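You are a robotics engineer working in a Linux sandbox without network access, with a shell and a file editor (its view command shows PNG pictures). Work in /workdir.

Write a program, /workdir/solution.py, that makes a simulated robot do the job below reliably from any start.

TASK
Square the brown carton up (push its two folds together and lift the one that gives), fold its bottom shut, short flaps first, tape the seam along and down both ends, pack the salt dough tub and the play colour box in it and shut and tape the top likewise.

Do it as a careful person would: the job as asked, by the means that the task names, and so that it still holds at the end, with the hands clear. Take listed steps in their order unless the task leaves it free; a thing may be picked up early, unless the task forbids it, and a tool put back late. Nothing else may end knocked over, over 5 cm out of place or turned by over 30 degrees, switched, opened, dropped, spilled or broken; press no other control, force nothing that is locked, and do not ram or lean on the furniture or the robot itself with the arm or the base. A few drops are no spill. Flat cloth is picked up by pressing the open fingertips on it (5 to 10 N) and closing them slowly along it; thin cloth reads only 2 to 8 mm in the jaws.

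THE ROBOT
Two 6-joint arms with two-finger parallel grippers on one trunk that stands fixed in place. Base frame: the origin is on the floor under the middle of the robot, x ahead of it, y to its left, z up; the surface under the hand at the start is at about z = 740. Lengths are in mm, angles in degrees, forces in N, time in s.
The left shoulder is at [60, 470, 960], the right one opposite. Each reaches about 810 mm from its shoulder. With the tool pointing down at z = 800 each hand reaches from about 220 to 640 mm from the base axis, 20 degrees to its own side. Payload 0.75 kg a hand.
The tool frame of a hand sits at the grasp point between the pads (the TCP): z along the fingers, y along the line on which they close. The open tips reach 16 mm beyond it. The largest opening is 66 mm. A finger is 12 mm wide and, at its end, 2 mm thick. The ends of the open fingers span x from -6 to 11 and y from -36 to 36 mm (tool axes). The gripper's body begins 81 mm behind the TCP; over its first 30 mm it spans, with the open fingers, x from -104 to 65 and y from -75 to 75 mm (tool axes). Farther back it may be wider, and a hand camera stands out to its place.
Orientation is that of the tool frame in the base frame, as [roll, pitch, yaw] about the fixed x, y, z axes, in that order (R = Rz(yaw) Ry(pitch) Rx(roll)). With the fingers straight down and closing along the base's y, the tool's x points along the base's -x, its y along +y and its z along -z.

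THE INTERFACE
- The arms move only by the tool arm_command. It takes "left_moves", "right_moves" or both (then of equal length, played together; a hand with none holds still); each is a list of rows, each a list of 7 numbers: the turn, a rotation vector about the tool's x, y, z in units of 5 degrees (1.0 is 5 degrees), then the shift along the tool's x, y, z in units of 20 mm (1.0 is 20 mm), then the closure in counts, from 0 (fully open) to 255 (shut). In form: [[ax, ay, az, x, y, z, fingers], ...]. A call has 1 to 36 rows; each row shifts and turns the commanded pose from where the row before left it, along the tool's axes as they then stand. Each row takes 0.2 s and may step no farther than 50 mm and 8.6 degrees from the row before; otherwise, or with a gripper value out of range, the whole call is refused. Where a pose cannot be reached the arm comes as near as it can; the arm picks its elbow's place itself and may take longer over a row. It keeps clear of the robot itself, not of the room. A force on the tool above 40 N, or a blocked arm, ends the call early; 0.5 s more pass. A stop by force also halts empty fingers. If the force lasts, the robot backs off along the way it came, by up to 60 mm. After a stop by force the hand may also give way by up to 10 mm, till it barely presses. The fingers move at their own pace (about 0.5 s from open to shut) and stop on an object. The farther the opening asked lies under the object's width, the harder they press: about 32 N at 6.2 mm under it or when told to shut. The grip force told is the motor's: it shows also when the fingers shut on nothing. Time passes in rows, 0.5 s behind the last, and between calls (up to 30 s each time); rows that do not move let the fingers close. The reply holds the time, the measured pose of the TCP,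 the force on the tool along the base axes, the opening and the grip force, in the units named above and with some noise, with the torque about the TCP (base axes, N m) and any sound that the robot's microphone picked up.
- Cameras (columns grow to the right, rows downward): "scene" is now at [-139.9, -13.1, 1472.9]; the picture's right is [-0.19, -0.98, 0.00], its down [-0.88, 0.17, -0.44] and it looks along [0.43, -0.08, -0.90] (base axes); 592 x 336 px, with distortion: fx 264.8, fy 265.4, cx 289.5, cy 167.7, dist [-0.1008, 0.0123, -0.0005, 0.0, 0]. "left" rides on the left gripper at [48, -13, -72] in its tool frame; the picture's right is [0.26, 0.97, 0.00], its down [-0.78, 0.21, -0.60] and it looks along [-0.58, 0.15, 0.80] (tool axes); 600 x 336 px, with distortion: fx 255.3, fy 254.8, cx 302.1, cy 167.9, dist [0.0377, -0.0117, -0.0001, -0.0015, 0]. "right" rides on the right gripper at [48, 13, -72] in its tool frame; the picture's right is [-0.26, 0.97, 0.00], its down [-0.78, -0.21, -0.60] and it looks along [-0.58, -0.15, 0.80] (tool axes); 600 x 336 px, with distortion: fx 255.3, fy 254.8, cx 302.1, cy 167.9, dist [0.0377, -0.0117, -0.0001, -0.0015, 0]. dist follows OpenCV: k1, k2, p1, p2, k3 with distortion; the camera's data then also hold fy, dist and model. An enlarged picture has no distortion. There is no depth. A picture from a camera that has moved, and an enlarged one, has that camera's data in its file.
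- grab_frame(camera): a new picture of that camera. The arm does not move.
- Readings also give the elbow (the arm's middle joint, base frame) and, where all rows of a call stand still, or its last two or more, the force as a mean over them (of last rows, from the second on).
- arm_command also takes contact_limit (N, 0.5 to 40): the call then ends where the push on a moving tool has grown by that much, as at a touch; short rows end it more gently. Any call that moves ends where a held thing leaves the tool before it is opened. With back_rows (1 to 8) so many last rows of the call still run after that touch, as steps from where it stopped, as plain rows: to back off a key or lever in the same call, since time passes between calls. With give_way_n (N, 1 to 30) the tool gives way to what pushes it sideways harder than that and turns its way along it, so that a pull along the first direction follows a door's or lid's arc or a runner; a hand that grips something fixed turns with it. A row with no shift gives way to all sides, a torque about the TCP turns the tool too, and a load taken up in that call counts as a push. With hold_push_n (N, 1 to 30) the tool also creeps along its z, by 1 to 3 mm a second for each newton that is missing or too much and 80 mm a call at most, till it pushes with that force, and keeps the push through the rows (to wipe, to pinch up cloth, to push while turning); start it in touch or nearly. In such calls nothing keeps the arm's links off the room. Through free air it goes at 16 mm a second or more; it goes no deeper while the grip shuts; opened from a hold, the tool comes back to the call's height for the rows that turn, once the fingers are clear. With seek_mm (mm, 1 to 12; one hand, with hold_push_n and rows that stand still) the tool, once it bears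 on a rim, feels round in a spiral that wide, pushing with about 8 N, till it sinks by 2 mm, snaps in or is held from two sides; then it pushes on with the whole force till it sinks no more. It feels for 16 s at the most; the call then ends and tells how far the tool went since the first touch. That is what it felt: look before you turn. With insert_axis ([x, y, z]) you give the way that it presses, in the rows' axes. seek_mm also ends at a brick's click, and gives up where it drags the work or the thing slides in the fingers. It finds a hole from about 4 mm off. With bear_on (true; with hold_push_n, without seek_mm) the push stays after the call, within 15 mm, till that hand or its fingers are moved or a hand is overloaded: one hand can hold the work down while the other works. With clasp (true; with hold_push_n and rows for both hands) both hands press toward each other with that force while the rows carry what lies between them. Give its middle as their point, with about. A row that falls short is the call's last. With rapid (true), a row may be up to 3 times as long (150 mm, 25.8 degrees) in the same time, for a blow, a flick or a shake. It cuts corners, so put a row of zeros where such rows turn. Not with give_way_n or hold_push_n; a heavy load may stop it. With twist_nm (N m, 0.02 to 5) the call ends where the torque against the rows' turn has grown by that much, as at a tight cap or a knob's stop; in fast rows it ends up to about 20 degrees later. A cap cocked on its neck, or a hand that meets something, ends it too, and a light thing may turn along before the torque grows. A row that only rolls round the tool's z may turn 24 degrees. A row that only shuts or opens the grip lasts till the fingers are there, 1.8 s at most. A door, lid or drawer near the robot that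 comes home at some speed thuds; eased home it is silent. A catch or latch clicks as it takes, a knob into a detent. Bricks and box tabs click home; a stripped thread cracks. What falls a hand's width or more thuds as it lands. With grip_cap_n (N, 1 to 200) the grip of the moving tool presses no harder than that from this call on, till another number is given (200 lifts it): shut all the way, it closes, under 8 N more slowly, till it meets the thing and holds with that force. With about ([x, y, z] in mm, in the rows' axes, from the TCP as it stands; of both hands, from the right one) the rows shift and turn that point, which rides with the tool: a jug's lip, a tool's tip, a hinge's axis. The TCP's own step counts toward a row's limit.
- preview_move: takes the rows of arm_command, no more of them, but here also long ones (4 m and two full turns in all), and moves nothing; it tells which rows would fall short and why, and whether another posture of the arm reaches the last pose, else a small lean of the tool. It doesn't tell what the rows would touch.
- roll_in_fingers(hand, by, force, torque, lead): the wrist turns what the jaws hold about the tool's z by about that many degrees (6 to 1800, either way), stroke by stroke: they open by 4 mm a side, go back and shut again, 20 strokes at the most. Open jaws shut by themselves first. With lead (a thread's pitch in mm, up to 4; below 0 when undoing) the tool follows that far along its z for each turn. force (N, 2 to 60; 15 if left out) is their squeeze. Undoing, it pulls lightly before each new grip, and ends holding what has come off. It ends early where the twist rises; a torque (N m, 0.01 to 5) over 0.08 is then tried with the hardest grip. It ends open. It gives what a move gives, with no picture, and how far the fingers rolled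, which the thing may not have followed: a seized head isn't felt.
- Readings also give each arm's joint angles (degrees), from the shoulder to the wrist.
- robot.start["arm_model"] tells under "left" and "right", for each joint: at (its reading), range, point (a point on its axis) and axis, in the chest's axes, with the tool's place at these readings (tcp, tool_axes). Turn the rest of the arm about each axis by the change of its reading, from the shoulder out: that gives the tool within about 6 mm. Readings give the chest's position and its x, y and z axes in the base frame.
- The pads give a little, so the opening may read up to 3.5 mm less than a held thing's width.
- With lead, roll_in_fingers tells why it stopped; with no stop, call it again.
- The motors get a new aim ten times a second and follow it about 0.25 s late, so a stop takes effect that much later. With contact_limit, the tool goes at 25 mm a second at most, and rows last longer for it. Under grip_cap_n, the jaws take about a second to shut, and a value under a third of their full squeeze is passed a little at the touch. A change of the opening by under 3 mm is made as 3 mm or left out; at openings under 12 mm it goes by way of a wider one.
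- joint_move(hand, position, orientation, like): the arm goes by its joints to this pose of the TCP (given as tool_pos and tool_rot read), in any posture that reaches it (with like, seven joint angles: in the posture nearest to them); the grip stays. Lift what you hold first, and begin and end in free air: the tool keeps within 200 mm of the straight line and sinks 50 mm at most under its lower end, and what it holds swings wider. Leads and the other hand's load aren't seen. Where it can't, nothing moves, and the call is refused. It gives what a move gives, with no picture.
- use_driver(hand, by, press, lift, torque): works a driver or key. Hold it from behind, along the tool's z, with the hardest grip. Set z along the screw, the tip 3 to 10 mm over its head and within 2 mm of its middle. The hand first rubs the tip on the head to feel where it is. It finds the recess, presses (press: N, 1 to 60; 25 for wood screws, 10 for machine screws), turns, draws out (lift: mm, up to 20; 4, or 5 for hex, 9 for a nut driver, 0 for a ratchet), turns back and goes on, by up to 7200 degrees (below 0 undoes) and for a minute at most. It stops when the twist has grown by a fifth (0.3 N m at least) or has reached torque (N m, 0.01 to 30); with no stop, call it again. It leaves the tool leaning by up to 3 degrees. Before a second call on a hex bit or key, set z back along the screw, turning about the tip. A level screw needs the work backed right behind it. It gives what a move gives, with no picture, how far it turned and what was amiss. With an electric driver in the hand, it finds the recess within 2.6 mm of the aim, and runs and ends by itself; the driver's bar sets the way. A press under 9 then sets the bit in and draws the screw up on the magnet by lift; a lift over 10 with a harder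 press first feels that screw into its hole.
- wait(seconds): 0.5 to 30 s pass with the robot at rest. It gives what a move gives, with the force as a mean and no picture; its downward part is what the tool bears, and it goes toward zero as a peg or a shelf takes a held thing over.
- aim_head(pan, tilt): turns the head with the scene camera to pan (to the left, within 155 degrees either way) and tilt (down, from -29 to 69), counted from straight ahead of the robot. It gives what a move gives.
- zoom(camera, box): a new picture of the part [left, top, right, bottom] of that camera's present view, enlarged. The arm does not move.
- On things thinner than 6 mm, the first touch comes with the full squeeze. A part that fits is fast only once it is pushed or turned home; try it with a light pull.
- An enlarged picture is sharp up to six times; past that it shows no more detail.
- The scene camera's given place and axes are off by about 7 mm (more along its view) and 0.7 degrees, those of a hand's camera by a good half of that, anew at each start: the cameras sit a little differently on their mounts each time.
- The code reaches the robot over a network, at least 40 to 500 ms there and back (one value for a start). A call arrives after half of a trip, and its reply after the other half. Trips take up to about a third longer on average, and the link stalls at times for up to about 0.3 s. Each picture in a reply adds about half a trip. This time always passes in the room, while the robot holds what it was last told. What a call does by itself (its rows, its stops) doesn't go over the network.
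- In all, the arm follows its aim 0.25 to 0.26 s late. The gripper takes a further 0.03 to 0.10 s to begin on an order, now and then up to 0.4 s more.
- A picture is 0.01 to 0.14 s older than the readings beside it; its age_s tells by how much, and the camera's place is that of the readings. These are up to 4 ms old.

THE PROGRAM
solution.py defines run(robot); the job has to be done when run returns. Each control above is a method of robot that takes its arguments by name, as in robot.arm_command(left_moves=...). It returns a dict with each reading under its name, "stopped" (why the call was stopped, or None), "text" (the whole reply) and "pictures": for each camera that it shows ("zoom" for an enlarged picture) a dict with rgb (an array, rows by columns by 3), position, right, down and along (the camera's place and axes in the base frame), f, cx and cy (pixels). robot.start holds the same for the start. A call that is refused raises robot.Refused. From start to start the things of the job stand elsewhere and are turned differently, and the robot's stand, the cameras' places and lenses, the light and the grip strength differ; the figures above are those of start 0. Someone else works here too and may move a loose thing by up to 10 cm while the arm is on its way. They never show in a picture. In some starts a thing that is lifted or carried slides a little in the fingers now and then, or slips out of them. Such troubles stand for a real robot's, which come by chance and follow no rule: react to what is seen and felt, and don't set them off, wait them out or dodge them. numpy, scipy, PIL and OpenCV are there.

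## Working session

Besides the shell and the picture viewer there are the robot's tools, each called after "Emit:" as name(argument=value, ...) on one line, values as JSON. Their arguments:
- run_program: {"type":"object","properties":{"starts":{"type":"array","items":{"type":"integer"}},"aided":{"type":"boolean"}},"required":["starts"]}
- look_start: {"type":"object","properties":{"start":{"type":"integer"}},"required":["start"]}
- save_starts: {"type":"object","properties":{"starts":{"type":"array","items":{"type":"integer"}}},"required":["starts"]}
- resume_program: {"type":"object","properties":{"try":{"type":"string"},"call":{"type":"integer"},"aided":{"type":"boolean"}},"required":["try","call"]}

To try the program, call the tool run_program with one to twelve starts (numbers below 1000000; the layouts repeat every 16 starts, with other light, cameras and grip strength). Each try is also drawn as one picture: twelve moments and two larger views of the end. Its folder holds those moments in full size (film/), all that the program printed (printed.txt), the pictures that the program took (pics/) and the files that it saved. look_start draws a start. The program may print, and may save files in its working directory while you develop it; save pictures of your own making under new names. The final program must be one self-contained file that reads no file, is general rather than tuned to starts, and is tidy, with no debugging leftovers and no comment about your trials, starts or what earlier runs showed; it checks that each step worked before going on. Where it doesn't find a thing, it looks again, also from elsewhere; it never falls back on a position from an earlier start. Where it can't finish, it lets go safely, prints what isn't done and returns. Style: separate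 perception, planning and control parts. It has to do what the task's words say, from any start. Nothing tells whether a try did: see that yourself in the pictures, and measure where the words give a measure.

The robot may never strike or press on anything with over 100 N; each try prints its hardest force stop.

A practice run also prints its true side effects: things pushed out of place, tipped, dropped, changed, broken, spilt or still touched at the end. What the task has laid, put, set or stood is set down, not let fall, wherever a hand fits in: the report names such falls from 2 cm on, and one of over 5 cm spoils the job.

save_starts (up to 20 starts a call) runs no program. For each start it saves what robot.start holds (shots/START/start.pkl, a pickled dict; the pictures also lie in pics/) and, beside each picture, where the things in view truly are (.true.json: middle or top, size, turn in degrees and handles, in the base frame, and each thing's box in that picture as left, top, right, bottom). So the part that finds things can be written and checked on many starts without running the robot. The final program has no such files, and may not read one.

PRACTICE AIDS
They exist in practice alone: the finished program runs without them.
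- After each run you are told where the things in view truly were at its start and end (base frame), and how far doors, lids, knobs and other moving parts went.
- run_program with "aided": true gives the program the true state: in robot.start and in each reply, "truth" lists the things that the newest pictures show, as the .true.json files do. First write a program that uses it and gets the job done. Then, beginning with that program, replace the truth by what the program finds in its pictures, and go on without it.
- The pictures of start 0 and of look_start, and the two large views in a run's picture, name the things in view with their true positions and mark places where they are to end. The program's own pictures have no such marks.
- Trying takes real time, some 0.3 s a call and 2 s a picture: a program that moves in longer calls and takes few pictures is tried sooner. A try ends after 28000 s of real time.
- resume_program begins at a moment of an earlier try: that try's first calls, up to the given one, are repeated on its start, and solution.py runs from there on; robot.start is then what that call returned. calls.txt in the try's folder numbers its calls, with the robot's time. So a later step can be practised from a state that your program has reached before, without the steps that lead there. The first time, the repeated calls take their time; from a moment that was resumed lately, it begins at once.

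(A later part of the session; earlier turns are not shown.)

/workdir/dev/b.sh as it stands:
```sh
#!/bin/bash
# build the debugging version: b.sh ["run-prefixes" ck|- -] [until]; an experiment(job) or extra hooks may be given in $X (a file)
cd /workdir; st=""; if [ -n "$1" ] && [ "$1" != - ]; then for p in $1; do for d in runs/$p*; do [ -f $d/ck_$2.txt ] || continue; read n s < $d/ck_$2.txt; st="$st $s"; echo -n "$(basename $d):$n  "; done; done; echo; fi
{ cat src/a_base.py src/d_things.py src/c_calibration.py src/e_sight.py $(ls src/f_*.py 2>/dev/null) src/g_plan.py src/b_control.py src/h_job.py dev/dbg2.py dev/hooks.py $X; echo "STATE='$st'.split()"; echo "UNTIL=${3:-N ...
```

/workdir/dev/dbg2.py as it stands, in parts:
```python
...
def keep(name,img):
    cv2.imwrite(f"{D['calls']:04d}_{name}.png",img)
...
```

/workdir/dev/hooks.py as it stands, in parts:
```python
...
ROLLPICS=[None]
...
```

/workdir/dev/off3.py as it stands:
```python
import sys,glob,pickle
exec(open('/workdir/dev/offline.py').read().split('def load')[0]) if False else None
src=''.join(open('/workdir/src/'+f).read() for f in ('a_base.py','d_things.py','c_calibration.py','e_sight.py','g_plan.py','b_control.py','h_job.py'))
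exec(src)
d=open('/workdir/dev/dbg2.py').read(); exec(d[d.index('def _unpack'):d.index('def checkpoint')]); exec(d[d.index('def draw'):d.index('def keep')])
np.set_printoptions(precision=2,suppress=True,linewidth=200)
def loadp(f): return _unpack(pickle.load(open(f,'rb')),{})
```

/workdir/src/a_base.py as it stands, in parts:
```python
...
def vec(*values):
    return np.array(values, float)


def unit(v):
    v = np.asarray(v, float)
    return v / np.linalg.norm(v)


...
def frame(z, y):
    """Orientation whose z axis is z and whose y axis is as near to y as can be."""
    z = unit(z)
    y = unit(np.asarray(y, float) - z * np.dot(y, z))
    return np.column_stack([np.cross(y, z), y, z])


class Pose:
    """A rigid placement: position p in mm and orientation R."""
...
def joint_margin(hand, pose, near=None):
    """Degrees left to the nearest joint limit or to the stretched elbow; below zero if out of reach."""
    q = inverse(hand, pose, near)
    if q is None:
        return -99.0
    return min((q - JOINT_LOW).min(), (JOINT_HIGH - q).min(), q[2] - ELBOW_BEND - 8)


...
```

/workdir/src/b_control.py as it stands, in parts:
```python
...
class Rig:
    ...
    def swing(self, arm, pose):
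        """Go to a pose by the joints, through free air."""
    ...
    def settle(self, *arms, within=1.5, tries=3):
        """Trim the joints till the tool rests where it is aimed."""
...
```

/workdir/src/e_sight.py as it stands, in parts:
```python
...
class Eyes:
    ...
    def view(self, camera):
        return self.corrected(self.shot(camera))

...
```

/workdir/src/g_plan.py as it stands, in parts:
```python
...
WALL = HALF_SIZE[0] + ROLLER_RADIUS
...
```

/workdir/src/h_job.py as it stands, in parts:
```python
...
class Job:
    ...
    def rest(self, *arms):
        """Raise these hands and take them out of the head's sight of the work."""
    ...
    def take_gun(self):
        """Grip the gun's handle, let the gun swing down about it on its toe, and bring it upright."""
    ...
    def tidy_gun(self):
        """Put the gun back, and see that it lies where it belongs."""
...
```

```bash
cd /workdir && cat dev/x_full.py dev/hooks.py; cat dev/dbg2.py; diff bak/src_118/h_job.py src/h_job.py
```

```text
def brief():
    b=truebox(); return (str(b[1].round().astype(int)) if b else '')+' '+' '.join(''.join(w[0] for w in n.split()[2:])+'=%.0f'%t['now'] for n,t in sorted(TRUTH.items()) if 'now' in t and 'carton' in n and abs(t['now'])>2.5 and abs(t['now']-90)>3)+' t%d'%TRUTH['brown carton']['tilt']
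def carton(tag=''):
    if tag and 'brown carton' in TRUTH: log('   T',tag,brief())
def wrap_m(cls,name,after=None,before=None):
    f=getattr(cls,name)
    def g(self,*a,**k):
        before and before(self,*a,**k)
        r=f(self,*a,**k); after and after(self,r,*a,**k); return r
    setattr(cls,name,g)
def _zoomed(name,after):
    f=getattr(Eyes,name)
    def g(self,*a,**k):
        z=self.zoom; got=[]
        self.zoom=lambda *aa:(got.append(z(*aa)),got[-1])[1]
        try: r=f(self,*a,**k)
        finally: del self.zoom
        keep(name,got[0].rgb[:,:,::-1]); _pk.dump(_pack((got[0],self.tints,a,dict(TRUTH),r),set()),open(f"{D['calls']:04d}_{name}.pkl",'wb')); after(r,*a,**k); return r
    setattr(Eyes,name,g)
_zoomed('taped',lambda r,*a,**k:(log('  ',D['calls'],'taped',r),carton('taped')))
def _in(r,thing,c):
    t=TRUTH.get(thing.name); log('  ',D['calls'],'inside',r,t and (true_box().inverse()(t['centre']),t['tilt']))
_zoomed('inside',_in)
wrap_m(Job,'back_off',before=lambda self,*a:(log('  ',D['calls'],'BACK OFF',repr(D.get('why'))[:110]),keep('backoff',self.eyes.view('scene').rgb[:,:,::-1]),carton('back')))
def _stop_init(self,*a): Exception.__init__(self,*a); D['why']=(_where(),a)
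Stopped.__init__=_stop_init
wrap_m(Job,'fold_short_flaps',after=lambda self,r:(self.rig.call('wait',seconds=.5),carton('short')))
wrap_m(Job,'fold_long_flaps',after=lambda self,r:log('   held z',self.felt(self.left).inverse()(self.left.point())))
wrap_m(Job,'survey',after=lambda self,r:log('stations',*[s.p[:2] for s in (self.stations.squaring,self.stations.taping,self.stations.packing)],'edge',self.map.edge))
_wr=within_reach
def within_reach(h,p):
    r=_wr(h,p); d=np.linalg.norm(r.p-p.p)
    if d>3 and D.get('wr')!=_where(): D['wr']=_where(); log('   REACH',h,_where(),round(d))
    return r
def _sq(self,r,place,angle,height):
    log('  ',D['calls'],'lift_fold',round(angle),height,'->','up' if r else 'NO')
wrap_m(Job,'lift_fold',after=_sq)
def _lt(self,r):
    log('  ',D['calls'],'lay_tape',r,D.pop('snaps',[]))
wrap_m(Job,'lay_tape',after=_lt)
_r3=Job.roll
def _roll3(self,*a,**k):
    r=_r3(self,*a,**k)
    if 'snap' in self.rig.reply['text']: D.setdefault('snaps',[]).append(tuple(int(v) for v in a[:2]))
    return r
Job.roll=_roll3

_fit=Eyes.fit
def _fit2(self,shape,starts,steps,*a,**k):
    z=self.zoom; got=[]
    self.zoom=lambda *aa:(got.append(z(*aa)),got[-1])[1]
    try: r=_fit(self,shape,starts,steps,*a,**k)
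    finally: del self.zoom
    name=_sys._getframe(1).f_code.co_name
    _pk.dump(_pack((got[0],self.tints,self.backdrop,dict(TRUTH),r),set()),open(f"{D['calls']:04d}_{name}.pkl",'wb'))
    keep(name,draw(got[0],[] if r is None else shape(*r))); log(f"   {D['calls']} fit {name}",r,truebox()); carton()
    return r
Eyes.fit=_fit2
def truebox():
    if 'brown carton' not in TRUTH: return ''
    t=TRUTH['brown carton']
    if t['tilt']<45: return 'true',vec(*t['centre'][:2],wrap(t['yaw']+90,180))
    B=true_box(); return 'true',vec(*B.p,heading(B))
def true_box():
    T=lambda n:np.array(TRUTH['brown carton '+n]['centre'] if n else TRUTH['brown carton']['centre'])
    yaw=TRUTH['brown carton']['yaw']; a=vec(cosd(yaw),sind(yaw),0); a*=np.sign(a[1])
    b=np.cross(Z,a); f=T('')
    ins=np.array([t['centre'] for n,t in TRUTH.items() if n.endswith(' wall')]).mean(0); side=np.sign((ins-f)@b)
    return Pose(f+side*b*71.75,np.column_stack([a,b,Z]))
TRACE=set(); FRAME=[None]
_play=Rig.play
def _play2(self,moments,**k):
    r=_play(self,moments,**k); w=_where()
    if w and w.split(':')[0] in TRACE:
        F=FRAME[0] or Pose(); s=f"{D['calls']} :{w.split(':')[1]}"
        for a in moments[0]: s+=f" {a.hand[0].upper()}{F.inverse()(a.point()).round().astype(int)} e{(F.R.T@(a.point()-a.aim(TIP))).round().astype(int)} F{(F.R.T@a.force).round().astype(int)}"
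        if 'truth' in self.reply: s+=' '+brief()
        log(' '.join(s.split()).replace('[ ','['))
    return r
Rig.play=_play2
def brief():
    b=truebox(); return (str(b[1].round().astype(int)) if b else '')+' '+' '.join(''.join(w[0] for w in n.split()[2:])+'=%.0f'%t['now'] for n,t in sorted(TRUTH.items()) if 'now' in t and 'carton' in n and abs(t['now'])>2.5 and 'back wall' not in n and 'right wall' not in n)+(' tilt%d'%TRUTH['brown carton']['tilt'] if TRUTH['brown carton']['tilt'] not in(0,90) else '')
def true_gun(arm):
    g=TRUTH['red tape gun']; c=np.array(g['centre']); h=np.array(g['handles'][0])
    best=None
    for s in (1,-1):
        y=arm.pose.R[:,1]*s; x=unit(c-h); x=unit(x-y*(x@y)); R0=np.column_stack([x,y,np.cross(x,y)])
        def res(w):
            R=turn(w)@R0
            return np.r_[R@vec(-93,-18,0)-(h-c),np.degrees(np.arccos(np.clip(R[2,2],-1,1)))-g['tilt'],(R[:,1]-y)*3]
        r=least_squares(res,np.zeros(3)+.01)
        if best is None or r.cost<best[0]: best=(r.cost,turn(r.x)@R0)
    return Pose(c,best[1])
def holdstr(H):
    z=H.R[:,2]; return f"tip{H(TIP).round()} beta {np.degrees(np.arctan2(z[0],-z[2])):.0f} play {np.degrees(np.arcsin(H.R[0,1])):.0f} twist {np.degrees(np.arcsin(H.R[2,1])):.0f}"
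def gunlog(tag=''):
    arm=D['job'].right; G=true_gun(arm); log('   G',tag,holdstr(G.inverse()*arm.pose),'op',arm.opening,'q',arm.q.round()); return G
def dump(name,v):
    _pk.dump(_pack((v,D['job'].eyes.tints,D['job'].right.pose,dict(TRUTH),None),set()),open(f"{D['calls']:04d}_{name}.pkl",'wb'))
def _hg(r,view,table,tool,hold):
    keep('held',draw(view,placed(tool*(r or hold).inverse(),GUN_RED+GUN_ROLL+GUN_TAPE))); log('   held',r and holdstr(r))
    if 'red tape gun' in TRUTH: gunlog('true')
wrap_fn('held_gun',_hg)
ROLLPICS=[None]
_roll=Job.roll
def _roll2(self,a,z,l,fa=0,fd=0,**k):
    r=_roll(self,a,z,l,fa,fd,**k); R=self.right; F=self.felt(R); heard='heard' in self.rig.reply['text'] and self.rig.reply['text'].split('heard')[1][2:6]
    if ROLLPICS[0] is not None:
        s=f"{D['calls']} aim{vec(a,z,l,fa,fd).round()} est{F.inverse()((R.pose*self.hold.inverse())(ROLLER)).round()} F{(F.R.T@R.force).round()} {heard or ''}"
        lvl=ROLLPICS[0](a,z,l)
        if lvl:
            if lvl>1: v=self.eyes.zoom([block(F(min(max(a,-70),70),0,50)-60,F(min(max(a,-70),70),0,50)+60)],0); keep('r',v.rgb[:,:,::-1])
            v=self.eyes.view('scene')
            if 'red tape gun' in TRUTH:
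                G=true_gun(R); B=true_box(); s+=f" | true{B.inverse()(G(ROLLER)).round()} lean {np.degrees(np.arcsin(-G.R[:,0]@B.R[:,0])):.0f} side {np.degrees(np.arcsin(-G.R[:,0]@B.R[:,1])):.0f} box{(F.inverse()*B).p.round()} {heading(B):.0f}"
        log(' '.join(s.split()).replace('[ ','[').replace('.]',']').replace('. ',' '))
    return r
Job.roll=_roll2


# ---- debugging layer (development only)
import pickle as _pk, base64 as _b64, zlib as _zl, time as _time, traceback as _tb, sys as _sys
np.set_printoptions(precision=1,suppress=True,linewidth=200)
LOG=open('log.txt','w'); TRUTH={}; D=dict(calls=0,clock=0,n=0,job=None)
def log(*a): print(*a,file=LOG,flush=True)
_call=Rig.call
def _logged(self,name,**kw):
    D['calls']+=1
    r=_call(self,name,**kw); D['clock']=r.get('clock',D['clock'])
    for t in r.get('truth') or []: TRUTH[t['name']]=t
    tch=r.get('stopped') and "row's line" in r['stopped'] and any(_sys._getframe(k).f_code.co_name=='touch' for k in range(2,7))
    notes=[l[:130] for l in r['text'].split('\n') if l and not l.startswith(('left_','right_','clock','chest','head','right joints','left joints','stops so far')) and name not in('zoom','grab_frame') and not tch]
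    if notes: log('   !',D['calls'],_where(),*notes)
    return r
Rig.call=_logged
def _where():
    f=_sys._getframe(1)
    while f and not(isinstance(f.f_locals.get('self'),Job) and not f.f_code.co_name.startswith(('_','<'))): f=f.f_back
    return f and f'{f.f_code.co_name}:{f.f_lineno}'
def show(arm,tag='',F=None,t=TIP):
    F=F or Pose()
    log(f"{D['calls']} {tag} {arm.hand[0]}",F.inverse()(arm.point(t)),'err',F.R.T@(arm.point(t)-arm.aim(t)),'F',F.R.T@arm.force,'op',arm.opening)
def carton(tag=''):
    c=TRUTH.get('brown carton')
    log('   T',tag,c and (c['centre'],c['yaw'],c['tilt']),' '.join(''.join(w[0] for w in n.split()[2:])+'=%.0f'%t['now'] for n,t in sorted(TRUTH.items()) if 'now' in t and 'carton' in n and abs(t['now'])>.6 and 'back wall' not in n and 'right wall' not in n))
def draw(v,solids,img=None,col=(0,255,0)):
    img=v.rgb[:,:,::-1].copy() if img is None else img
    for s in solids: cv2.polylines(img,[cv2.convexHull((np.clip(v.project(s),-3e3,3e3)*16).round().astype(np.int32))],True,col,1,cv2.LINE_AA,4)
    return img
def keep(name,img):
    cv2.imwrite(f"{D['calls']:04d}_{name}.png",img)
def peek(name,P,r=170):
    """a debugging picture round a point"""
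    v=D['job'].eyes.zoom([block(np.array(P)-r*.7,np.array(P)+r*.7)],0); keep(name,v.rgb[:,:,::-1]); carton(name); return v
def wrap_fn(name,after):
    f=globals()[name]
    def g(*a,**k):
        r=f(*a,**k); after(r,*a,**k); return r
    globals()[name]=g
def _located(r,thing,view,table,near=None):
    if r[0] is None: return log('   locate',thing.name,'none')
    if near is None and view.pose.p[2]>1400: return
    t=TRUTH.get('red tape gun' if thing is GUN else thing.name); e=''
    if t: e=vec(*(r[0].p[:2]-t['centre'][:2]),wrap(heading(r[0])-t['yaw']-90*(thing is FLAT_CARTON),thing.symmetry or 1e-3))
    log(f"   {D['calls']} see {thing.name.split()[-1]} {'S' if view.pose.p[2]>1400 else 'H'}",vec(*r[0].p[:2],heading(r[0])),'' if r[1] else 'NO','err',e)
    keep(thing.name.split()[-1],draw(view,placed(r[0],thing.marks)))
wrap_fn('locate',_located)
def _pack(o,memo):
    if isinstance(o,Thing): return ('@thing',[k for k,v in globals().items() if v is o][0])
    if type(o).__name__ in globals() and type(o) is globals()[type(o).__name__] and hasattr(o,'__dict__') and type(o).__module__==Job.__module__:
        if id(o) in memo: return ('@ref',id(o))
        memo.add(id(o)); return ('@obj',type(o).__name__,id(o),{k:_pack(v,memo) for k,v in o.__dict__.items() if k not in('robot','reply','readings')})
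    if isinstance(o,dict): return ('@dict',[(_pack(k,memo),_pack(v,memo)) for k,v in o.items()])
    if isinstance(o,(list,tuple)): return ('@seq',isinstance(o,list),[_pack(v,memo) for v in o])
    return ('@raw',o)
def _unpack(p,memo):
    if p[0]=='@thing': return globals()[p[1]]
    if p[0]=='@ref': return memo[p[1]]
    if p[0]=='@obj':
        o=memo[p[2]]=object.__new__(globals()[p[1]])
        for k,v in p[3].items(): setattr(o,k,_unpack(v,memo))
        return o
    if p[0]=='@dict': return {_unpack(k,memo):_unpack(v,memo) for k,v in p[1]}
    if p[0]=='@seq': r=[_unpack(v,memo) for v in p[2]]; return r if p[1] else tuple(r)
    return p[1]
def checkpoint(name,index):
    D['job'].rig.call('wait',seconds=.5); D['job'].stamp=D['clock']
    open(f'ck_{name}.txt','w').write(f"{D['calls']} "+_b64.b64encode(_zl.compress(_pk.dumps((_pack(D['job'],set()),index,D['calls'],TRUTH)))).decode())
    log(f"== ck {name} call {D['calls']} t={D['clock']:.0f}")
def run(robot):
    index=0
    if STATE:
        S=[_pk.loads(_zl.decompress(_b64.b64decode(s))) for s in STATE]
        p,index,D['calls'],T=min(S,key=lambda s:abs(s[0][3].get('stamp',(0,0))[1]-robot.start.get('clock',0))); TRUTH.update(T)
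        job=_unpack(p,{}); job.rig.robot=robot; job.rig.reply=job.rig.readings=robot.start
    else: job=Job(robot)
    D['job']=job
    for t in robot.start.get('truth') or []: TRUTH[t['name']]=t
    try:
        if 'experiment' in globals(): experiment(job)
        else:
            for i,(name,step) in list(enumerate(job.steps()))[index:UNTIL]:
                step(); checkpoint(str(i+1),i+1)
        log('DONE',D['clock'])
    except Exception as e:
        log('CRASH',repr(e)[:300],[(f.name,f.lineno) for f in _tb.extract_tb(e.__traceback__) if f.filename.endswith('solution.py')][1:])
        try: keep('crash',job.eyes.view('scene').rgb[:,:,::-1]); carton('crash')
        except Exception: pass
468,472c468
<         arm.push = GUN_WEIGHT * Z
<         rig.move({arm: [arm.aim + 20 * Z, at(GUN_TURNING, arm.aim.R)]}, step=15)
<         rig.move({arm: gun_turning(arm.aim, gun_shown(self.carton))}, spin=8)
<         self.check_hold(arm, GUN)
<         self.hold = self.eyes.gun_hold(arm.pose, gun_hold(GUN_HANG + 4)) or gun_hold(GUN_HANG + 4)
---
>         self.show_gun()
474,477c470,472
<     def return_gun(self):
<         """Set the gun on its toe where it belongs, and let it down on its side."""
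<         rig, arm = self.rig, self.right
<         grip, shown, hold = gun_grip(self.gun_home, arm.zero), gun_shown(self.carton), self.hold or gun_hold(GUN_HANG + 4)
---
>     def show_gun(self):
>         """Bring the gun before the head, and see how it hangs in the fingers."""
>         rig, arm, shown = self.rig, self.right, gun_shown(self.carton)
481c476
<             rig.move({arm: [arm.aim + 60 * Z, at(GUN_TURNING, arm.aim.R)]}, step=15)
---
>             rig.move({arm: [arm.aim + 20 * Z, at(GUN_TURNING, arm.aim.R)]}, step=15)
483c478,479
<         else:
---
>             self.hold = gun_hold(GUN_HANG + 4)
>         elif np.linalg.norm(arm.aim.p - shown.p) > 30:
485c481,488
<         hold = self.eyes.gun_hold(arm.pose, hold) or hold
---
>         self.check_hold(arm, GUN)
>         self.hold = self.eyes.gun_hold(arm.pose, self.hold) or self.hold
> 
>     def return_gun(self):
>         """Set the gun on its toe where it belongs, and let it down on its side."""
>         rig, arm = self.rig, self.right
>         self.show_gun()
>         grip, hold = gun_grip(self.gun_home, arm.zero), self.hold
499c502
<         """See that the gun lies where it belongs, and else take it there."""
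---
>         """Put the gun back, and see that it lies where it belongs."""
501,503c504,507
<             if close_to(self.find(GUN), self.gun_home, 22 + 6 * count, 12 + 4 * count):
<                 return True
<             self.take_gun()
---
>             if self.right not in self.taken:
>                 if close_to(self.find(GUN), self.gun_home, 18 + 5 * count, 9 + 3 * count):
>                     return True
>                 self.take_gun()
505c509
<         self.persist(attempt, 4, 'the tape gun is not back in its place')
---
>         self.persist(attempt, 6, 'the tape gun is not back in its place')
518,525c522,526
<     def lay_tape(self):
<         """Roll the tape up the far end, along the seam and down the near end, and cut it. False if it does not catch."""
<         rig, left, carton, roll = self.rig, self.left, self.carton, self.roll
<         wall, holder = LENGTH / 2 + BOARD + ROLLER_RADIUS, seam_holder(self.felt(left))
<         roll(-190, 70, 0, step=15)
<         for lean, force in ((-18, 11), (-24, 14), (-18, 17)):
<             rig.heard = ''
<             roll(-wall - 15, -5, lean, step=10)
---
>     def catch_tape(self):
>         """Press the tape's end on the far wall and roll it up toward the edge. Gives where the wall seems to be, if it holds."""
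>         rig, roll = self.rig, self.roll
>         for lean, force in ((-18, 9), (-24, 11), (-18, 14)):
>             roll(-WALL - 15, -5, lean, step=10)
527,535c528,539
<             roll(-wall, -5, lean, 6)
<             roll(-wall, -5, lean, force)
<             on_wall = roll(-wall, 30, -18, 11)[0]
<             if 'rip' in rig.heard:
<                 break
<             roll(-wall - 15, 30, -18)
<         else:
<             roll(-190, 70, 0, step=15)
<             return False
---
>             wall = roll(-WALL, -5, lean, 6)[0]
>             wall = min(roll(wall, -5, lean, force)[0], -WALL + 12)
>             rig.heard = ''
>             on_wall = roll(wall, 30, -18, force)[0]
>             if 'rip' in rig.heard and 'snap' not in rig.heard:
>                 return on_wall
>             roll(-WALL - 15, 30, -18)
>         return None
> 
>     def tape_seam(self, wall):
>         """Roll the tape over the far edge and along the seam, the left hand making way and then holding on behind the gun."""
>         rig, left, carton, roll = self.rig, self.left, self.carton, self.roll
537c541
<             if roll(-wall, height, -18, 11)[0] > on_wall + 4:
---
>             if roll(wall - 4, height, -18, 9)[0] > wall + 4:
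539c543
<         roll(-wall + 8, height + 10, -14, 7)
---
>         roll(-WALL + 8, height + 10, -14, 7)
544c548
<         settled = lambda place: np.clip(place[2], level - 8, level + 8)
---
>         settled = lambda place: np.clip(place[2], level - 14, level + 8)
548c552
<         left.push = np.zeros(3)
---
>         holder, left.push = seam_holder(self.felt(left)), np.zeros(3)
559,566c563,587
<         roll(102, top, 58, 2, 10)
<         roll(wall + 2, top, 60, 2)
<         roll(wall + 4, top - 22, 60)
<         roll(wall - 4, top - 24, 60, -4)
<         for height in (top - 26, 5):
<             roll(wall - 10, height, 60, -7, 2)
<         for along, height, lean in ((wall + 8, 5, 58), (150, 20, 48), (160, 90, 30)):
<             roll(along, height, lean)
---
>         return settled(roll(104, top, 58, 2, 11))
> 
>     def tape_near_end(self, top):
>         """Roll the tape down the near wall. The gun swings down in the fingers as it is pressed there, so the hand rises."""
>         roll = self.roll
>         roll(WALL, top + 2, 60, 1)
>         roll(WALL + 4, top - 9, 60)
>         self.rig.settle(self.right)
>         wall = roll(WALL - 2, top - 8, 60, -4)[0]
>         for rise in (-2, 3):
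>             wall = max(roll(wall - 2, top + rise, 60, -8)[0], WALL - 22)
>         roll(wall, top - 40, 60, -8)
> 
>     def lay_tape(self):
>         """Roll the tape up the far end, along the seam and down the near end, and cut it. True if it went on in one piece."""
>         rig, left = self.rig, self.left
>         self.roll(-190, 70, 0, step=15)
>         wall = self.catch_tape()
>         if wall is None:
>             self.roll(-190, 70, 0, step=15)
>             return False
>         self.tape_near_end(self.tape_seam(wall))
>         whole = 'snap' not in rig.heard
>         for along, height, lean in ((WALL + 8, 10, 58), (150, 25, 48), (160, 90, 30)):
>             self.roll(along, height, lean)
568c589
<         rig.move({left: [holder + 25 * Z, holder + carton.R @ vec(40, -130, 80)]})
---
>         rig.move({left: [left.aim + 25 * Z, left.aim + self.carton.R @ vec(40, -130, 80)]})
570c591
<         return True
---
>         return whole
573c594
<         """Tape the shut flaps, and again if the tape does not show along the seam and down the end."""
---
>         """Tape the shut flaps, and again if the tape has torn or does not show along the seam and down the end."""
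577,581c598,604
<             self.take_gun()
<             laid = self.lay_tape()
<             self.return_gun()
<             self.carton = self.eyes.carton(self.carton, SHUT_END, lower) or self.carton
<             return laid and self.eyes.taped(self.carton)
---
>             if self.right not in self.taken:
>                 self.take_gun()
>             whole = self.lay_tape()
>             self.show_gun()
>             if whole:
>                 self.carton = self.eyes.carton(self.carton, SHUT_END, lower) or self.carton
>                 return self.eyes.taped(self.carton)
```

```bash
cd /workdir && cat src/a_base.py | sed -n 1,180p; ls runs | tail -8; ls runs/118_start0 | head -60
```

```text
"""Square up a flat carton, shut and tape its bottom, pack it, shut and tape its top."""
from copy import copy
from itertools import combinations, product

import cv2
import numpy as np
from scipy.optimize import least_squares, minimize
from scipy.sparse import coo_matrix
from scipy.sparse.csgraph import connected_components
from scipy.spatial.transform import Rotation

# ======================================================================== geometry

X, Y, Z = np.eye(3)
HANDS = ('left', 'right')


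class Failed(Exception):
    """A step did not work and cannot be made good."""


class Stopped(Failed):
    """A move ended early: the hand met something, or lost what it held."""


def vec(*values):
    return np.array(values, float)


def unit(v):
    v = np.asarray(v, float)
    return v / np.linalg.norm(v)


def sind(a):
    return np.sin(np.radians(a))


def cosd(a):
    return np.cos(np.radians(a))


def wrap(angle, period=360.0):
    return (angle + period / 2) % period - period / 2


def turn(rotvec):
    """Rotation matrix of a rotation vector given in degrees."""
    return Rotation.from_rotvec(np.radians(np.asarray(rotvec, float))).as_matrix()


def rotvec(R):
    return np.degrees(Rotation.from_matrix(R).as_rotvec())


def frame(z, y):
    """Orientation whose z axis is z and whose y axis is as near to y as can be."""
    z = unit(z)
    y = unit(np.asarray(y, float) - z * np.dot(y, z))
    return np.column_stack([np.cross(y, z), y, z])


class Pose:
    """A rigid placement: position p in mm and orientation R."""

    def __init__(self, p=(0, 0, 0), R=np.eye(3)):
        self.p, self.R = np.array(p, float), np.array(R, float)

    def __call__(self, *local):
        return self.p + self.R @ np.ravel(local)

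    def __mul__(self, other):
        return Pose(self(other.p), self.R @ other.R)

    def __add__(self, shift):
        return Pose(self.p + np.asarray(shift, float), self.R)

    def __sub__(self, shift):
        return self + -np.asarray(shift, float)

    def inverse(self):
        return Pose(-self.R.T @ self.p, self.R.T)

    def turned(self, rotation, centre):
        R = turn(rotation)
        return Pose(centre + R @ (self.p - centre), R @ self.R)

    def toward(self, other, share):
        return Pose(self.p + (other.p - self.p) * share,
                    self.R @ turn(rotvec(self.R.T @ other.R) * share))


DOWN = frame(-Z, Y)
TIP, OUTER, INNER = vec(0, 0, 16), vec(0, -33, 16), vec(8, 33, 16)


def at(point, R, local=TIP):
    """The tool pose that puts a point of the tool at a point of the room."""
    return Pose(np.asarray(point, float) - R @ np.asarray(local, float), R)


# ======================================================================== arm model

SHOULDER = {'left': vec(60, 470, 960), 'right': vec(60, -470, 960)}
UPPER_ARM, FOREARM, HAND, ELBOW_BEND = 305.9, 300.0, 199.7, 11.23
MIRROR = {'left': vec(-1, 1, 1, -1, 1, -1), 'right': np.ones(6)}
JOINT_LOW = vec(-175, -104, 2, -175, -105, -175)
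JOINT_HIGH = vec(175, 70, 178, 175, 126, 175)
STIFFNESS = vec(85, 300, 250, 200, 200, 15) * np.pi / 180
PLAY_FIXED, PLAY_PER_LEVER = vec(0.32, 0.19, 0.55, 0.2, 0.15, 0.36), vec(0, 1.55, 0, 0, 0, 0)
SAG_PER_LEVER = vec(0, 3.05, 2.0, 4.8, 2.0, 0)
MASS_SHARES = np.array([[0, 0.35, 0, 0, 0, 0], [0, 0.25, 0.5, 0, 0, 0], [0, 0.4, 0.5, 1, 1, 0]])


def about_z(a):
    c, s = cosd(a), sind(a)
    return np.array([[c, -s, 0], [s, c, 0], [0, 0, 1]])


def about_y(a):
    c, s = cosd(a), sind(a)
    return np.array([[c, 0, s], [0, 1, 0], [-s, 0, c]])


def forward(hand, q):
    """Tool pose, joint axes and a point on each axis at the joint angles q."""
    waist = about_z(q[0])
    upper = waist @ about_y(q[1])
    fore = upper @ about_y(q[2])
    rolled = fore @ about_z(q[3])
    pitched = rolled @ about_y(q[4])
    tool = pitched @ about_z(q[5])
    base = SHOULDER[hand]
    elbow = base + upper @ vec(sind(ELBOW_BEND), 0, cosd(ELBOW_BEND)) * UPPER_ARM
    wrist = elbow + fore[:, 2] * FOREARM
    axes = np.array([Z, waist[:, 1], waist[:, 1], fore[:, 2], rolled[:, 1], tool[:, 2]])
    return Pose(wrist + tool[:, 2] * HAND, tool), axes, np.array([base, base, elbow, wrist, wrist, wrist])


def inverse(hand, pose, near=None):
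    """Joint angles for a tool pose, in the wrist posture nearest to near; None if out of reach."""
    w = pose.p - pose.R[:, 2] * HAND - SHOULDER[hand]
    cos_elbow = (w @ w - UPPER_ARM ** 2 - FOREARM ** 2) / (2 * UPPER_ARM * FOREARM)
    if abs(cos_elbow) > 1:
        return None
    elbow = np.degrees(np.arccos(cos_elbow))
    waist = np.degrees(np.arctan2(w[1], w[0]))
    shoulder = np.degrees(np.arctan2(np.hypot(w[0], w[1]), w[2])
                          - np.arctan2(FOREARM * sind(elbow), UPPER_ARM + FOREARM * cosd(elbow))) - ELBOW_BEND
    M = (about_z(waist) @ about_y(shoulder + elbow + ELBOW_BEND)).T @ pose.R
    roll, pitch, spin = np.degrees([np.arctan2(M[1, 2], M[0, 2]), np.arccos(np.clip(M[2, 2], -1, 1)),
                                    np.arctan2(M[2, 1], -M[2, 0])])
    q = vec(waist, shoulder, elbow + ELBOW_BEND, roll, pitch, spin)
    if near is None:
        return q
    flipped = vec(*q[:3], wrap(roll + 180), -pitch, wrap(spin + 180))
    return min((q, flipped), key=lambda c: np.abs(wrap(c - near)).sum())


def within_reach(hand, pose):
    """The pose itself or, if the arm is too short for it, the nearest one that it reaches."""
    wrist = pose.p - pose.R[:, 2] * HAND - SHOULDER[hand]
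    return pose - unit(wrist) * max(0, np.linalg.norm(wrist) - UPPER_ARM - FOREARM + 2.5)


def joint_margin(hand, pose, near=None):
    """Degrees left to the nearest joint limit or to the stretched elbow; below zero if out of reach."""
    q = inverse(hand, pose, near)
    if q is None:
        return -99.0
    return min((q - JOINT_LOW).min(), (JOINT_HIGH - q).min(), q[2] - ELBOW_BEND - 8)


def yielding(hand, q, push):
    """How far each joint trails its command: by load when the tool exerts push, and by friction."""
    pose, axes, points = forward(hand, q)
    moment = lambda place, force: np.einsum('ij,ij->i', axes, np.cross((place - points) / 1000, force))
    masses = points[2], points[3], points[3] + pose.R[:, 2] * 100
    lever = sum(share * moment(place, -Z) for share, place in zip(MASS_SHARES, masses))
    return moment(pose.p, push) / STIFFNESS - SAG_PER_LEVER * lever, PLAY_FIXED + PLAY_PER_LEVER * np.abs(lever)
116_start3
117_start1
118_start0
118_start1
118_start2
118_start3
119_start2
120_start2
0045_carton.png
0047_gun.png
0049_tub.png
0051_box.png
0059_tub.png
0061_tub.png
0074_tub.png
0075_box.png
0077_box.png
0093_box.png
0095_carton.png
0110_carton.png
0112_tube.pkl
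0112_tube.png
0113_carton.png
0153_tube.pkl
0153_tube.png
0166_carton.pkl
0166_carton.png
0218_gun.png
0220_gun.png
0232_held.png
0273_held.png
0283_carton.pkl
0283_carton.png
0284_taped.pkl
0284_taped.png
0285_gun.png
0287_carton.pkl
0287_carton.png
0310_carton.pkl
0310_carton.png
0338_carton.pkl
0338_carton.png
0339_taped.pkl
0339_taped.png
0340_carton.pkl
0340_carton.png
0342_carton.pkl
0342_carton.png
0364_carton.pkl
0364_carton.png
0365_tub.png
0367_tub.png
0372_carton.pkl
0372_carton.png
0386_carton.pkl
0386_carton.png
0387_inside.pkl
0387_inside.png
0389_carton.pkl
0389_carton.png
0390_box.png
0392_box.png
0398_carton.pkl
0398_carton.png
0414_carton.pkl
0414_carton.png
0415_inside.pkl
0415_inside.png
```

```bash
cd /workdir && for s in 0 1 2; do echo "## $s"; grep -n -E "heard|== ck (7|8|13|14)" runs/118_start$s/log.txt | cut -c1-150 | grep -v "rip\.*$" | head -40; done; echo; sed -n 1,60p runs/120_start2/log.txt | cut -c1-200
```

```text
## 0
27:== ck 7 call 217 t=374
46:   ! 268 roll:1772 heard: snap
53:== ck 8 call 286 t=530
82:== ck 13 call 519 t=931
100:   ! 571 roll:1772 heard: snap
107:== ck 14 call 588 t=1087
## 1
27:== ck 7 call 215 t=345
44:   ! 267 roll:1772 heard: snap
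51:== ck 8 call 284 t=492
80:== ck 13 call 525 t=884
98:   ! 575 roll:1772 heard: snap
105:== ck 14 call 592 t=1030
## 2
34:== ck 7 call 258 t=382
51:   ! 311 roll:1772 heard: snap
58:== ck 8 call 329 t=523
89:== ck 13 call 628 t=958
105:   ! 689 return_gun:1741 heard: snap
128:   ! 763 return_gun:1741 heard: snap
149:   ! 840 return_gun:1741 heard: snap
170:   ! 917 return_gun:1741 heard: snap
191:   ! 995 return_gun:1741 heard: snap
212:   ! 1069 return_gun:1741 heard: snap

   629 see gun S [ 540.8 -347.6    4.8]  err [ 8.8  5.4 -0.2]
   631 see gun H [ 542.7 -348.3    5.2]  err [10.7  4.7  0.2]
   held tip[-46. -18.  -5.] beta 47 play -0 twist -0
   G true tip[-49. -18.  -9.] beta 46 play 1 twist -2 op 21.7 q [  8.  -3.  95.   1.  89. -36.]
645 aim[-190 70 0 0 0] est[-184 2 70] F[-0 -0 1]
646 aim[-130 -5 -18 0 0] est[-128 1 -3] F[0 -2 -1] | true[-128 4 2] lean -19 side -2 box[1 6 -3] 132
649 aim[-116 -5 -18 6 0] est[-112 -1 -6] F[-11 -9 -5] | true[-117 -3 -4] lean -17 side -2 box[1 6 -3] 132
   ! 651 roll:1777 heard: rip
651 aim[-112 -5 -18 9 0] est[-106 -1 -7] F[-11 -9 -5] rip | true[-117 -4 -8] lean -14 side -1 box[1 6 -3] 132
   ! 653 roll:1777 heard: snap, rip
653 aim[-106 30 -18 9 0] est[-99 1 26] F[-5 1 -12] snap | true[-117 -3 22] lean -12 side -1 box[1 6 -3] 132
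655 aim[-130 30 -18 0 0] est[-131 1 29] F[7 9 -6] | true[-134 -3 31] lean -18 side -1 box[1 6 -3] 132
   ! 657 roll:1777 heard: snap
657 aim[-130 -5 -24 0 0] est[-131 -0 -5] F[7 7 -4] snap | true[-134 -2 -3] lean -24 side -1 box[1 6 -3] 132
659 aim[-116 -5 -24 6 0] est[-113 0 -8] F[-12 -9 -6] | true[-118 -4 -9] lean -22 side -1 box[1 6 -3] 132
   ! 661 roll:1777 heard: rip
661 aim[-113 -5 -24 11 0] est[-100 -1 -9] F[-13 -10 -5] rip | true[-116 -7 -17] lean -18 side -1 box[1 6 -3] 132
   ! 663 roll:1777 heard: rip, snap, rip
663 aim[-104 30 -18 11 0] est[-98 0 25] F[-12 -8 -6] rip, | true[-117 -4 19] lean -11 side -1 box[1 6 -3] 132
665 aim[-130 30 -18 0 0] est[-130 1 30] F[7 8 -5] | true[-132 -2 30] lean -18 side -1 box[1 6 -3] 132
   ! 667 roll:1777 heard: snap
667 aim[-130 -5 -18 0 0] est[-132 -2 -6] F[-0 -1 -0] snap | true[-134 -5 -6] lean -18 side -1 box[1 6 -3] 132
   ! 671 roll:1777 heard: rip
671 aim[-116 -5 -18 6 0] est[-112 -2 -2] F[-10 -9 -5] rip | true[-118 1 -5] lean -16 side -1 box[1 6 -3] 132
   ! 673 roll:1777 heard: rip
673 aim[-112 -5 -18 14 0] est[-98 -1 -4] F[-13 -9 -5] rip | true[-119 -4 -14] lean -10 side -1 box[1 6 -3] 132
   ! 675 roll:1777 heard: rip, snap, rip
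675 aim[-104 30 -18 14 0] est[-96 1 28] F[-8 -1 -11] rip, | true[-117 -1 19] lean -10 side -1 box[1 6 -3] 132
677 aim[-130 30 -18 0 0] est[-129 2 34] F[7 9 -6] | true[-131 -6 30] lean -17 side 0 box[1 6 -3] 132
679 aim[-190 70 0 0 0] est[-186 1 72] F[-2 -1 -10]
   679 lay_tape False []
   ! 680 show_gun:1738 heard: snap
   held tip[-53. -18.  -5.] beta 50 play -0 twist -0
   G true tip[-54. -17. -10.] beta 48 play 1 twist -4 op 21.7 q [  8.  -4.  95.  -0.  88. -35.]
682 aim[-190 70 0 0 0] est[-184 1 75] F[5 9 -6]
683 aim[-130 -5 -18 0 0] est[-131 0 -1] F[0 -1 0] | true[-133 4 3] lean -18 side -2 box[1 6 -3] 132
   ! 686 roll:1777 heard: rip
686 aim[-116 -5 -18 6 0] est[-111 -2 -7] F[-11 -9 -5] rip | true[-118 -3 -6] lean -16 side -1 box[1 6 -3] 132
   ! 688 roll:1777 heard: rip
688 aim[-111 -5 -18 9 0] est[-101 -2 -8] F[-8 -6 -6] rip | true[-116 -9 -11] lean -13 side -1 box[1 6 -3] 132
   ! 690 roll:1777 heard: rip, snap, rip
690 aim[-104 30 -18 9 0] est[-99 1 26] F[-6 -0 -11] rip, | true[-116 1 22] lean -12 side -2 box[1 6 -3] 132
692 aim[-130 30 -18 0 0] est[-130 -0 28] F[7 9 -5] | true[-132 -3 30] lean -18 side -1 box[1 6 -3] 132
   ! 694 roll:1777 heard: snap
694 aim[-130 -5 -24 0 0] est[-127 0 -6] F[7 7 -3] snap | true[-129 -2 -4] lean -24 side -1 box[1 6 -3] 132
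697 aim[-116 -5 -24 6 0] est[-113 -1 -7] F[-10 -9 -6] | true[-117 -11 -7] lean -23 side 0 box[1 6 -3] 132
   ! 699 roll:1777 heard: rip
699 aim[-113 -5 -24 11 0] est[-100 -0 -7] F[-12 -10 -4] rip | true[-116 -6 -15] lean -19 side -1 box[1 6 -3] 132
   ! 701 roll:1777 heard: rip, snap, rip
701 aim[-104 30 -18 11 0] est[-99 2 25] F[-11 -6 -7] rip, | true[-118 -2 19] lean -11 side -1 box[1 6 -3] 132
703 aim[-130 30 -18 0 0] est[-134 3 30] F[7 8 -6] | true[-137 -11 30] lean -18 side 1 box[1 6 -3] 132
   ! 705 roll:1777 heard: snap
705 aim[-130 -5 -18 0 0] est[-137 0 -6] F[-1 0 -2] snap | true[-139 -12 -6] lean -18 side 1 box[1 6 -3] 132
710 aim[-116 -5 -18 6 0] est[-113 -1 -4] F[-11 -9 -5] | true[-116 -10 -5] lean -17 side 1 box[1 6 -3] 132
   ! 712 roll:1777 heard: rip
712 aim[-113 -5 -18 14 0] est[-98 -2 -5] F[-14 -9 -5] rip | true[-118 -8 -13] lean -11 side -0 box[1 6 -3] 132
   ! 714 roll:1777 heard: rip, snap, rip
714 aim[-104 30 -18 14 0] est[-98 -1 28] F[-8 -0 -12] rip, | true[-117 -7 20] lean -11 side 0 box[1 6 -3] 132
716 aim[-130 30 -18 0 0] est[-131 1 35] F[8 9 -6] | true[-133 -2 33] lean -18 side -0 box[1 6 -3] 132
718 aim[-190 70 0 0 0] est[-188 -0 73] F[-1 1 -10]
```

```bash
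cd /workdir && grep -E "held tip|G true" runs/118_start0/log.txt runs/118_start1/log.txt runs/118_start2/log.txt | cut -c1-140 | grep "G true" | head -30; cat dev/ed.py; cat dev/tails.py; tail -5 runs/120_start2/log.txt
```

```text
runs/118_start0/log.txt:   G true tip[-39. -22.   1.] beta 47 play 0 twist -0 op 21.7 q [  8.  -4.  93.   1.  89. -39.]
runs/118_start0/log.txt:   G true tip[-42. -23.   1.] beta 52 play 1 twist 0 op 21.8 q [  9.  -3.  94.   1.  89. -38.]
runs/118_start0/log.txt:   G true tip[-38. -22.  -1.] beta 46 play 0 twist -4 op 21.7 q [  9.  -3.  94.   0.  89. -37.]
runs/118_start0/log.txt:   G true tip[-40. -23.   1.] beta 52 play 1 twist -1 op 21.7 q [  8.  -3.  95.   1.  89. -37.]
runs/118_start1/log.txt:   G true tip[-41. -20.  -0.] beta 54 play -0 twist 1 op 21.8 q [  8.  -3.  94.  -0.  89. -38.]
runs/118_start1/log.txt:   G true tip[-44. -20.  -1.] beta 58 play 1 twist -5 op 21.8 q [  8.  -3.  94.   1.  88. -38.]
runs/118_start1/log.txt:   G true tip[-43. -20.  -2.] beta 47 play 0 twist 0 op 21.8 q [  9.  -4.  94.  -0.  89. -37.]
runs/118_start1/log.txt:   G true tip[-44. -20.  -1.] beta 54 play 1 twist 1 op 21.8 q [  8.  -3.  95.   1.  88. -37.]
runs/118_start2/log.txt:   G true tip[-47. -18. -10.] beta 46 play 1 twist 0 op 21.7 q [  8.  -3.  94.  -0.  88. -37.]
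runs/118_start2/log.txt:   G true tip[-49. -18.  -9.] beta 55 play 1 twist -1 op 21.7 q [  9.  -3.  95.   0.  88. -36.]
runs/118_start2/log.txt:   G true tip[-49. -18.  -9.] beta 45 play 1 twist -2 op 21.7 q [  8.  -4.  96.  -0.  88. -36.]
runs/118_start2/log.txt:   G true tip[-51. -18.  -9.] beta 55 play 1 twist 2 op 21.7 q [  9.  -3.  94.   1.  88. -36.]
runs/118_start2/log.txt:   G true tip[-50. -18. -11.] beta 45 play 1 twist 1 op 21.7 q [  8.  -3.  95.  -0.  88. -35.]
runs/118_start2/log.txt:   G true tip[-51. -19. -11.] beta 56 play 1 twist 1 op 21.7 q [  8.  -3.  94.   0.  88. -34.]
runs/118_start2/log.txt:   G true tip[-50. -17. -10.] beta 46 play 1 twist -2 op 21.7 q [  9.  -3.  95.   0.  89. -35.]
runs/118_start2/log.txt:   G true tip[-52. -18. -10.] beta 56 play 1 twist -1 op 21.7 q [  8.  -4.  94.  -0.  89. -34.]
runs/118_start2/log.txt:   G true tip[-50. -17.  -9.] beta 45 play 1 twist -4 op 21.7 q [  8.  -3.  95.   0.  89. -35.]
runs/118_start2/log.txt:   G true tip[-52. -19.  -8.] beta 52 play 1 twist 3 op 21.7 q [  8.  -4.  95.  -0.  88. -34.]
runs/118_start2/log.txt:   G true tip[-50. -17. -11.] beta 46 play 1 twist -4 op 21.7 q [  8.  -3.  95.   0.  89. -35.]
runs/118_start2/log.txt:   G true tip[-52. -17. -10.] beta 53 play 1 twist -1 op 21.7 q [  8.  -3.  95.   1.  88. -35.]
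runs/118_start2/log.txt:   G true tip[-50. -17. -11.] beta 45 play 1 twist -4 op 21.7 q [  8.  -3.  94.  -0.  89. -36.]
runs/118_start2/log.txt:   G true tip[-52. -18. -10.] beta 50 play 2 twist -2 op 21.7 q [  8.  -3.  94.   0.  88. -36.]
def sub(f,a,b,n=1):
    f='/workdir/'+f; s=open(f).read(); assert s.count(a)>=1,(f,a); open(f,'w').write(s.replace(a,b) if n==0 else s.replace(a,b,n))
def between(f,a,b,new):
    """replace from the first a up to (not including) the next b"""
    f='/workdir/'+f; s=open(f).read(); i=s.index(a); j=len(s) if b is None else s.index(b,i+len(a)); open(f,'w').write(s[:i]+new+s[j:])
# rectified near end wall + top of each *_taped.pkl given
exec(open('/workdir/dev/off3.py').read())
import sys
out=[]
for f in sys.argv[1:]:
    v,t,a,T,r=loadp(f); c=a[0]
    if c.p[2]<800 and abs(heading(c)-90)<20: continue
    rows=[]
    for s in np.arange(-110,205,1/1.5):
        P=np.array([c(s,b,LID) if s<103.5 else c(103.5,b,LID-(s-103.5)) for b in np.arange(75,-75,-1/1.5)])
        rows.append(v.project(P))
    m=np.array(rows,np.float32); img=cv2.remap(v.rgb[:,:,::-1].copy(),m[...,0],m[...,1],cv2.INTER_LINEAR).astype(float)
    k=int(213.5*1.5); img[k:]*=1.9; img=np.clip((img-60)*1.5+40,0,255).astype(np.uint8)[:,::-1].copy()
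    cv2.putText(img,f.split('start')[1][:-10]+' '+str(r),(2,14),0,.5,(0,255,255),1); out.append(img)
while len(out)>6 and len(out)%6: out.append(out[0]*0)
cv2.imwrite('/workdir/view/m.png',np.vstack([np.hstack(out[i:i+6]) for i in range(0,len(out),6)]))
   ! 939 return_gun:1750 right hand out of reach, approached as far as the arm can: row 18 (row 18: the arm is stretched; short by 6.0 mm and 0.0 degrees)
   REACH right return_gun:1752 5
   REACH right return_gun:1753 6
   947 see gun S [ 550.3 -351.     2.3]  err [ 9.3  5.  -0.7]
DONE 1385.5
```

```bash
cd /workdir && cp dev/x_full.py /tmp/x1.py && cat >> /tmp/x1.py <<'EOF'
def experiment(job):
    rig,roll=job.rig,job.roll
    job.take_gun(); ROLLPICS[0]=lambda a,z,l:1
    roll(-190,70,0,step=15)
    keep('R0',job.eyes.view('right').rgb[:,:,::-1])
    roll(-WALL-15,-5,-18,step=10); rig.settle(job.right)
    keep('R1',job.eyes.view('right').rgb[:,:,::-1])
    wall=roll(-WALL,-5,-18,6)[0]
    wall=min(roll(wall,-5,-18,9)[0],-WALL+12)
    for z in range(-2,36,3):
        roll(wall,z,-18,9)
    roll(-WALL-15,33,-18)
    roll(-190,70,0,step=15)
    keep('R2',job.eyes.view('right').rgb[:,:,::-1])
    job.tidy_gun()
    c=job.carton; arm=job.right
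    eye=c(-230,30,110); look=c(-103,0,0)
    R=frame(look-eye,c.R@Y)
    for s in (1,-1):
        R=frame(vec(*(0.25*unit(look-eye)[:2]),-1),s*c.R@Y)
        pose=Pose(c(-200,0,90),R)
        if joint_margin('right',pose)>0:
            rig.swing(arm,pose); keep('R3',job.eyes.view('right').rgb[:,:,::-1]); job.rest(arm)
EOF
X=/tmp/x1.py dev/b.sh "118_start2" 13
```

```text
118_start2:628  
```

Emit:
resume_program(try="118_start2", call=628, aided=true)

```text
start 2: the program ran to its end; ended at 1066 s after 78 calls; force stops 0; side effects: parcel back top is still touched; parcel front top is still touched; picture: runs/121_start2/film.png
truly, at the start (base frame, mm): salt dough tub middle [374.0, 152.0, 771.0], turned -129.0 degrees; brown carton inside top [416.0, -64.0, 813.0], turned -106.0 degrees; play colour box middle [578.0, 174.0, 765.0], turned 20.0 degrees; catch dish middle [378.0, 740.0, 751.0], turned 90.0 degrees; pivot pin middle [493.0, 745.0, 780.0], turned 90.0 degrees; brown carton back bottom flap middle [336.0, -187.0, 751.0], turned to 0.0 degrees (shut 90.0, open 0.0); brown carton back wall middle [417.0, -210.0, 751.0], turned to 178.0 degrees (shut 90.0, open 0.0); brown carton front bottom flap middle [376.0, -53.0, 742.0], turned to 0.0 degrees (shut 90.0, open 0.0); pin block middle [493.0, 745.0, 762.0], turned -90.0 degrees; brown carton left bottom flap middle [388.0, -25.0, 748.0], turned to 0.0 degrees (shut 90.0, open 0.0); brown carton left wall middle [465.0, -47.0, 748.0], turned to 2.0 degrees (shut 90.0, open 0.0); press lever middle [506.0, 825.0, 756.0], turned -86.0 degrees; brown carton back top flap middle [497.0, -234.0, 751.0], turned to 0.0 degrees (shut 90.0, open 0.0); press stand middle [536.0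, 615.0, 837.0], turned -90.0 degrees; star die middle [388.0, 490.0, 747.0], turned 90.0 degrees; brown carton front top flap middle [537.0, -99.0, 742.0], turned to 0.0 degrees (shut 90.0, open 0.0)
truly, at the end (base frame, mm): brown carton middle [423.0, -70.0, 790.0], turned -48.0 degrees; brown carton left top flap middle [328.0, -70.0, 834.0], turned to 90.0 degrees (shut 90.0, open 0.0); brown carton left wall middle [303.0, -44.0, 790.0], turned to 87.4 degrees (shut 90.0, open 0.0); brown carton back top flap middle [347.0, -146.0, 838.0], turned to 90.3 degrees (shut 90.0, open 0.0); brown carton front top flap middle [396.0, -93.0, 838.0], turned to 90.3 degrees (shut 90.0, open 0.0); brown carton back wall middle [320.0, -170.0, 790.0], turned to 92.6 degrees (shut 90.0, open 0.0); brown carton right top flap middle [415.0, -170.0, 834.0], turned to 90.9 degrees (shut 90.0, open 0.0); brown carton right wall middle [440.0, -196.0, 790.0], turned to 87.4 degrees (shut 90.0, open 0.0); red tape gun middle [542.0, -353.0, 769.0], turned 4.0 degrees
truly, parts that move: brown carton back bottom flap turns from 90 (shut) to 0 (open) degrees: 0 at the start, 0 to 0 on the way, 0 at the end; brown carton back wall turns from 90 (shut) to 0 (open) degrees: 178 at the start, 92.6 to 178 on the way, 92.6 at the end; brown carton front bottom flap turns from 90 (shut) to 0 (open) degrees: 0 at the start, 0 to 0 on the way, 0 at the end; brown carton left bottom flap turns from 90 (shut) to 0 (open) degrees: 0 at the start, 0 to 0 on the way, 0 at the end; brown carton left wall turns from 90 (shut) to 0 (open) degrees: 2 at the start, 2 to 87.4 on the way, 87.4 at the end; brown carton back top flap turns from 90 (shut) to 0 (open) degrees: 0 at the start, 0 to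 90.3 on the way, 90.3 at the end; brown carton front top flap turns from 90 (shut) to 0 (open) degrees: 0 at the start, 0 to 90.3 on the way, 90.3 at the end; brown carton left top flap turns from 90 (shut) to 0 (open) degrees: 90 at the start, 90 to 90 on the way, 90 at the end
```

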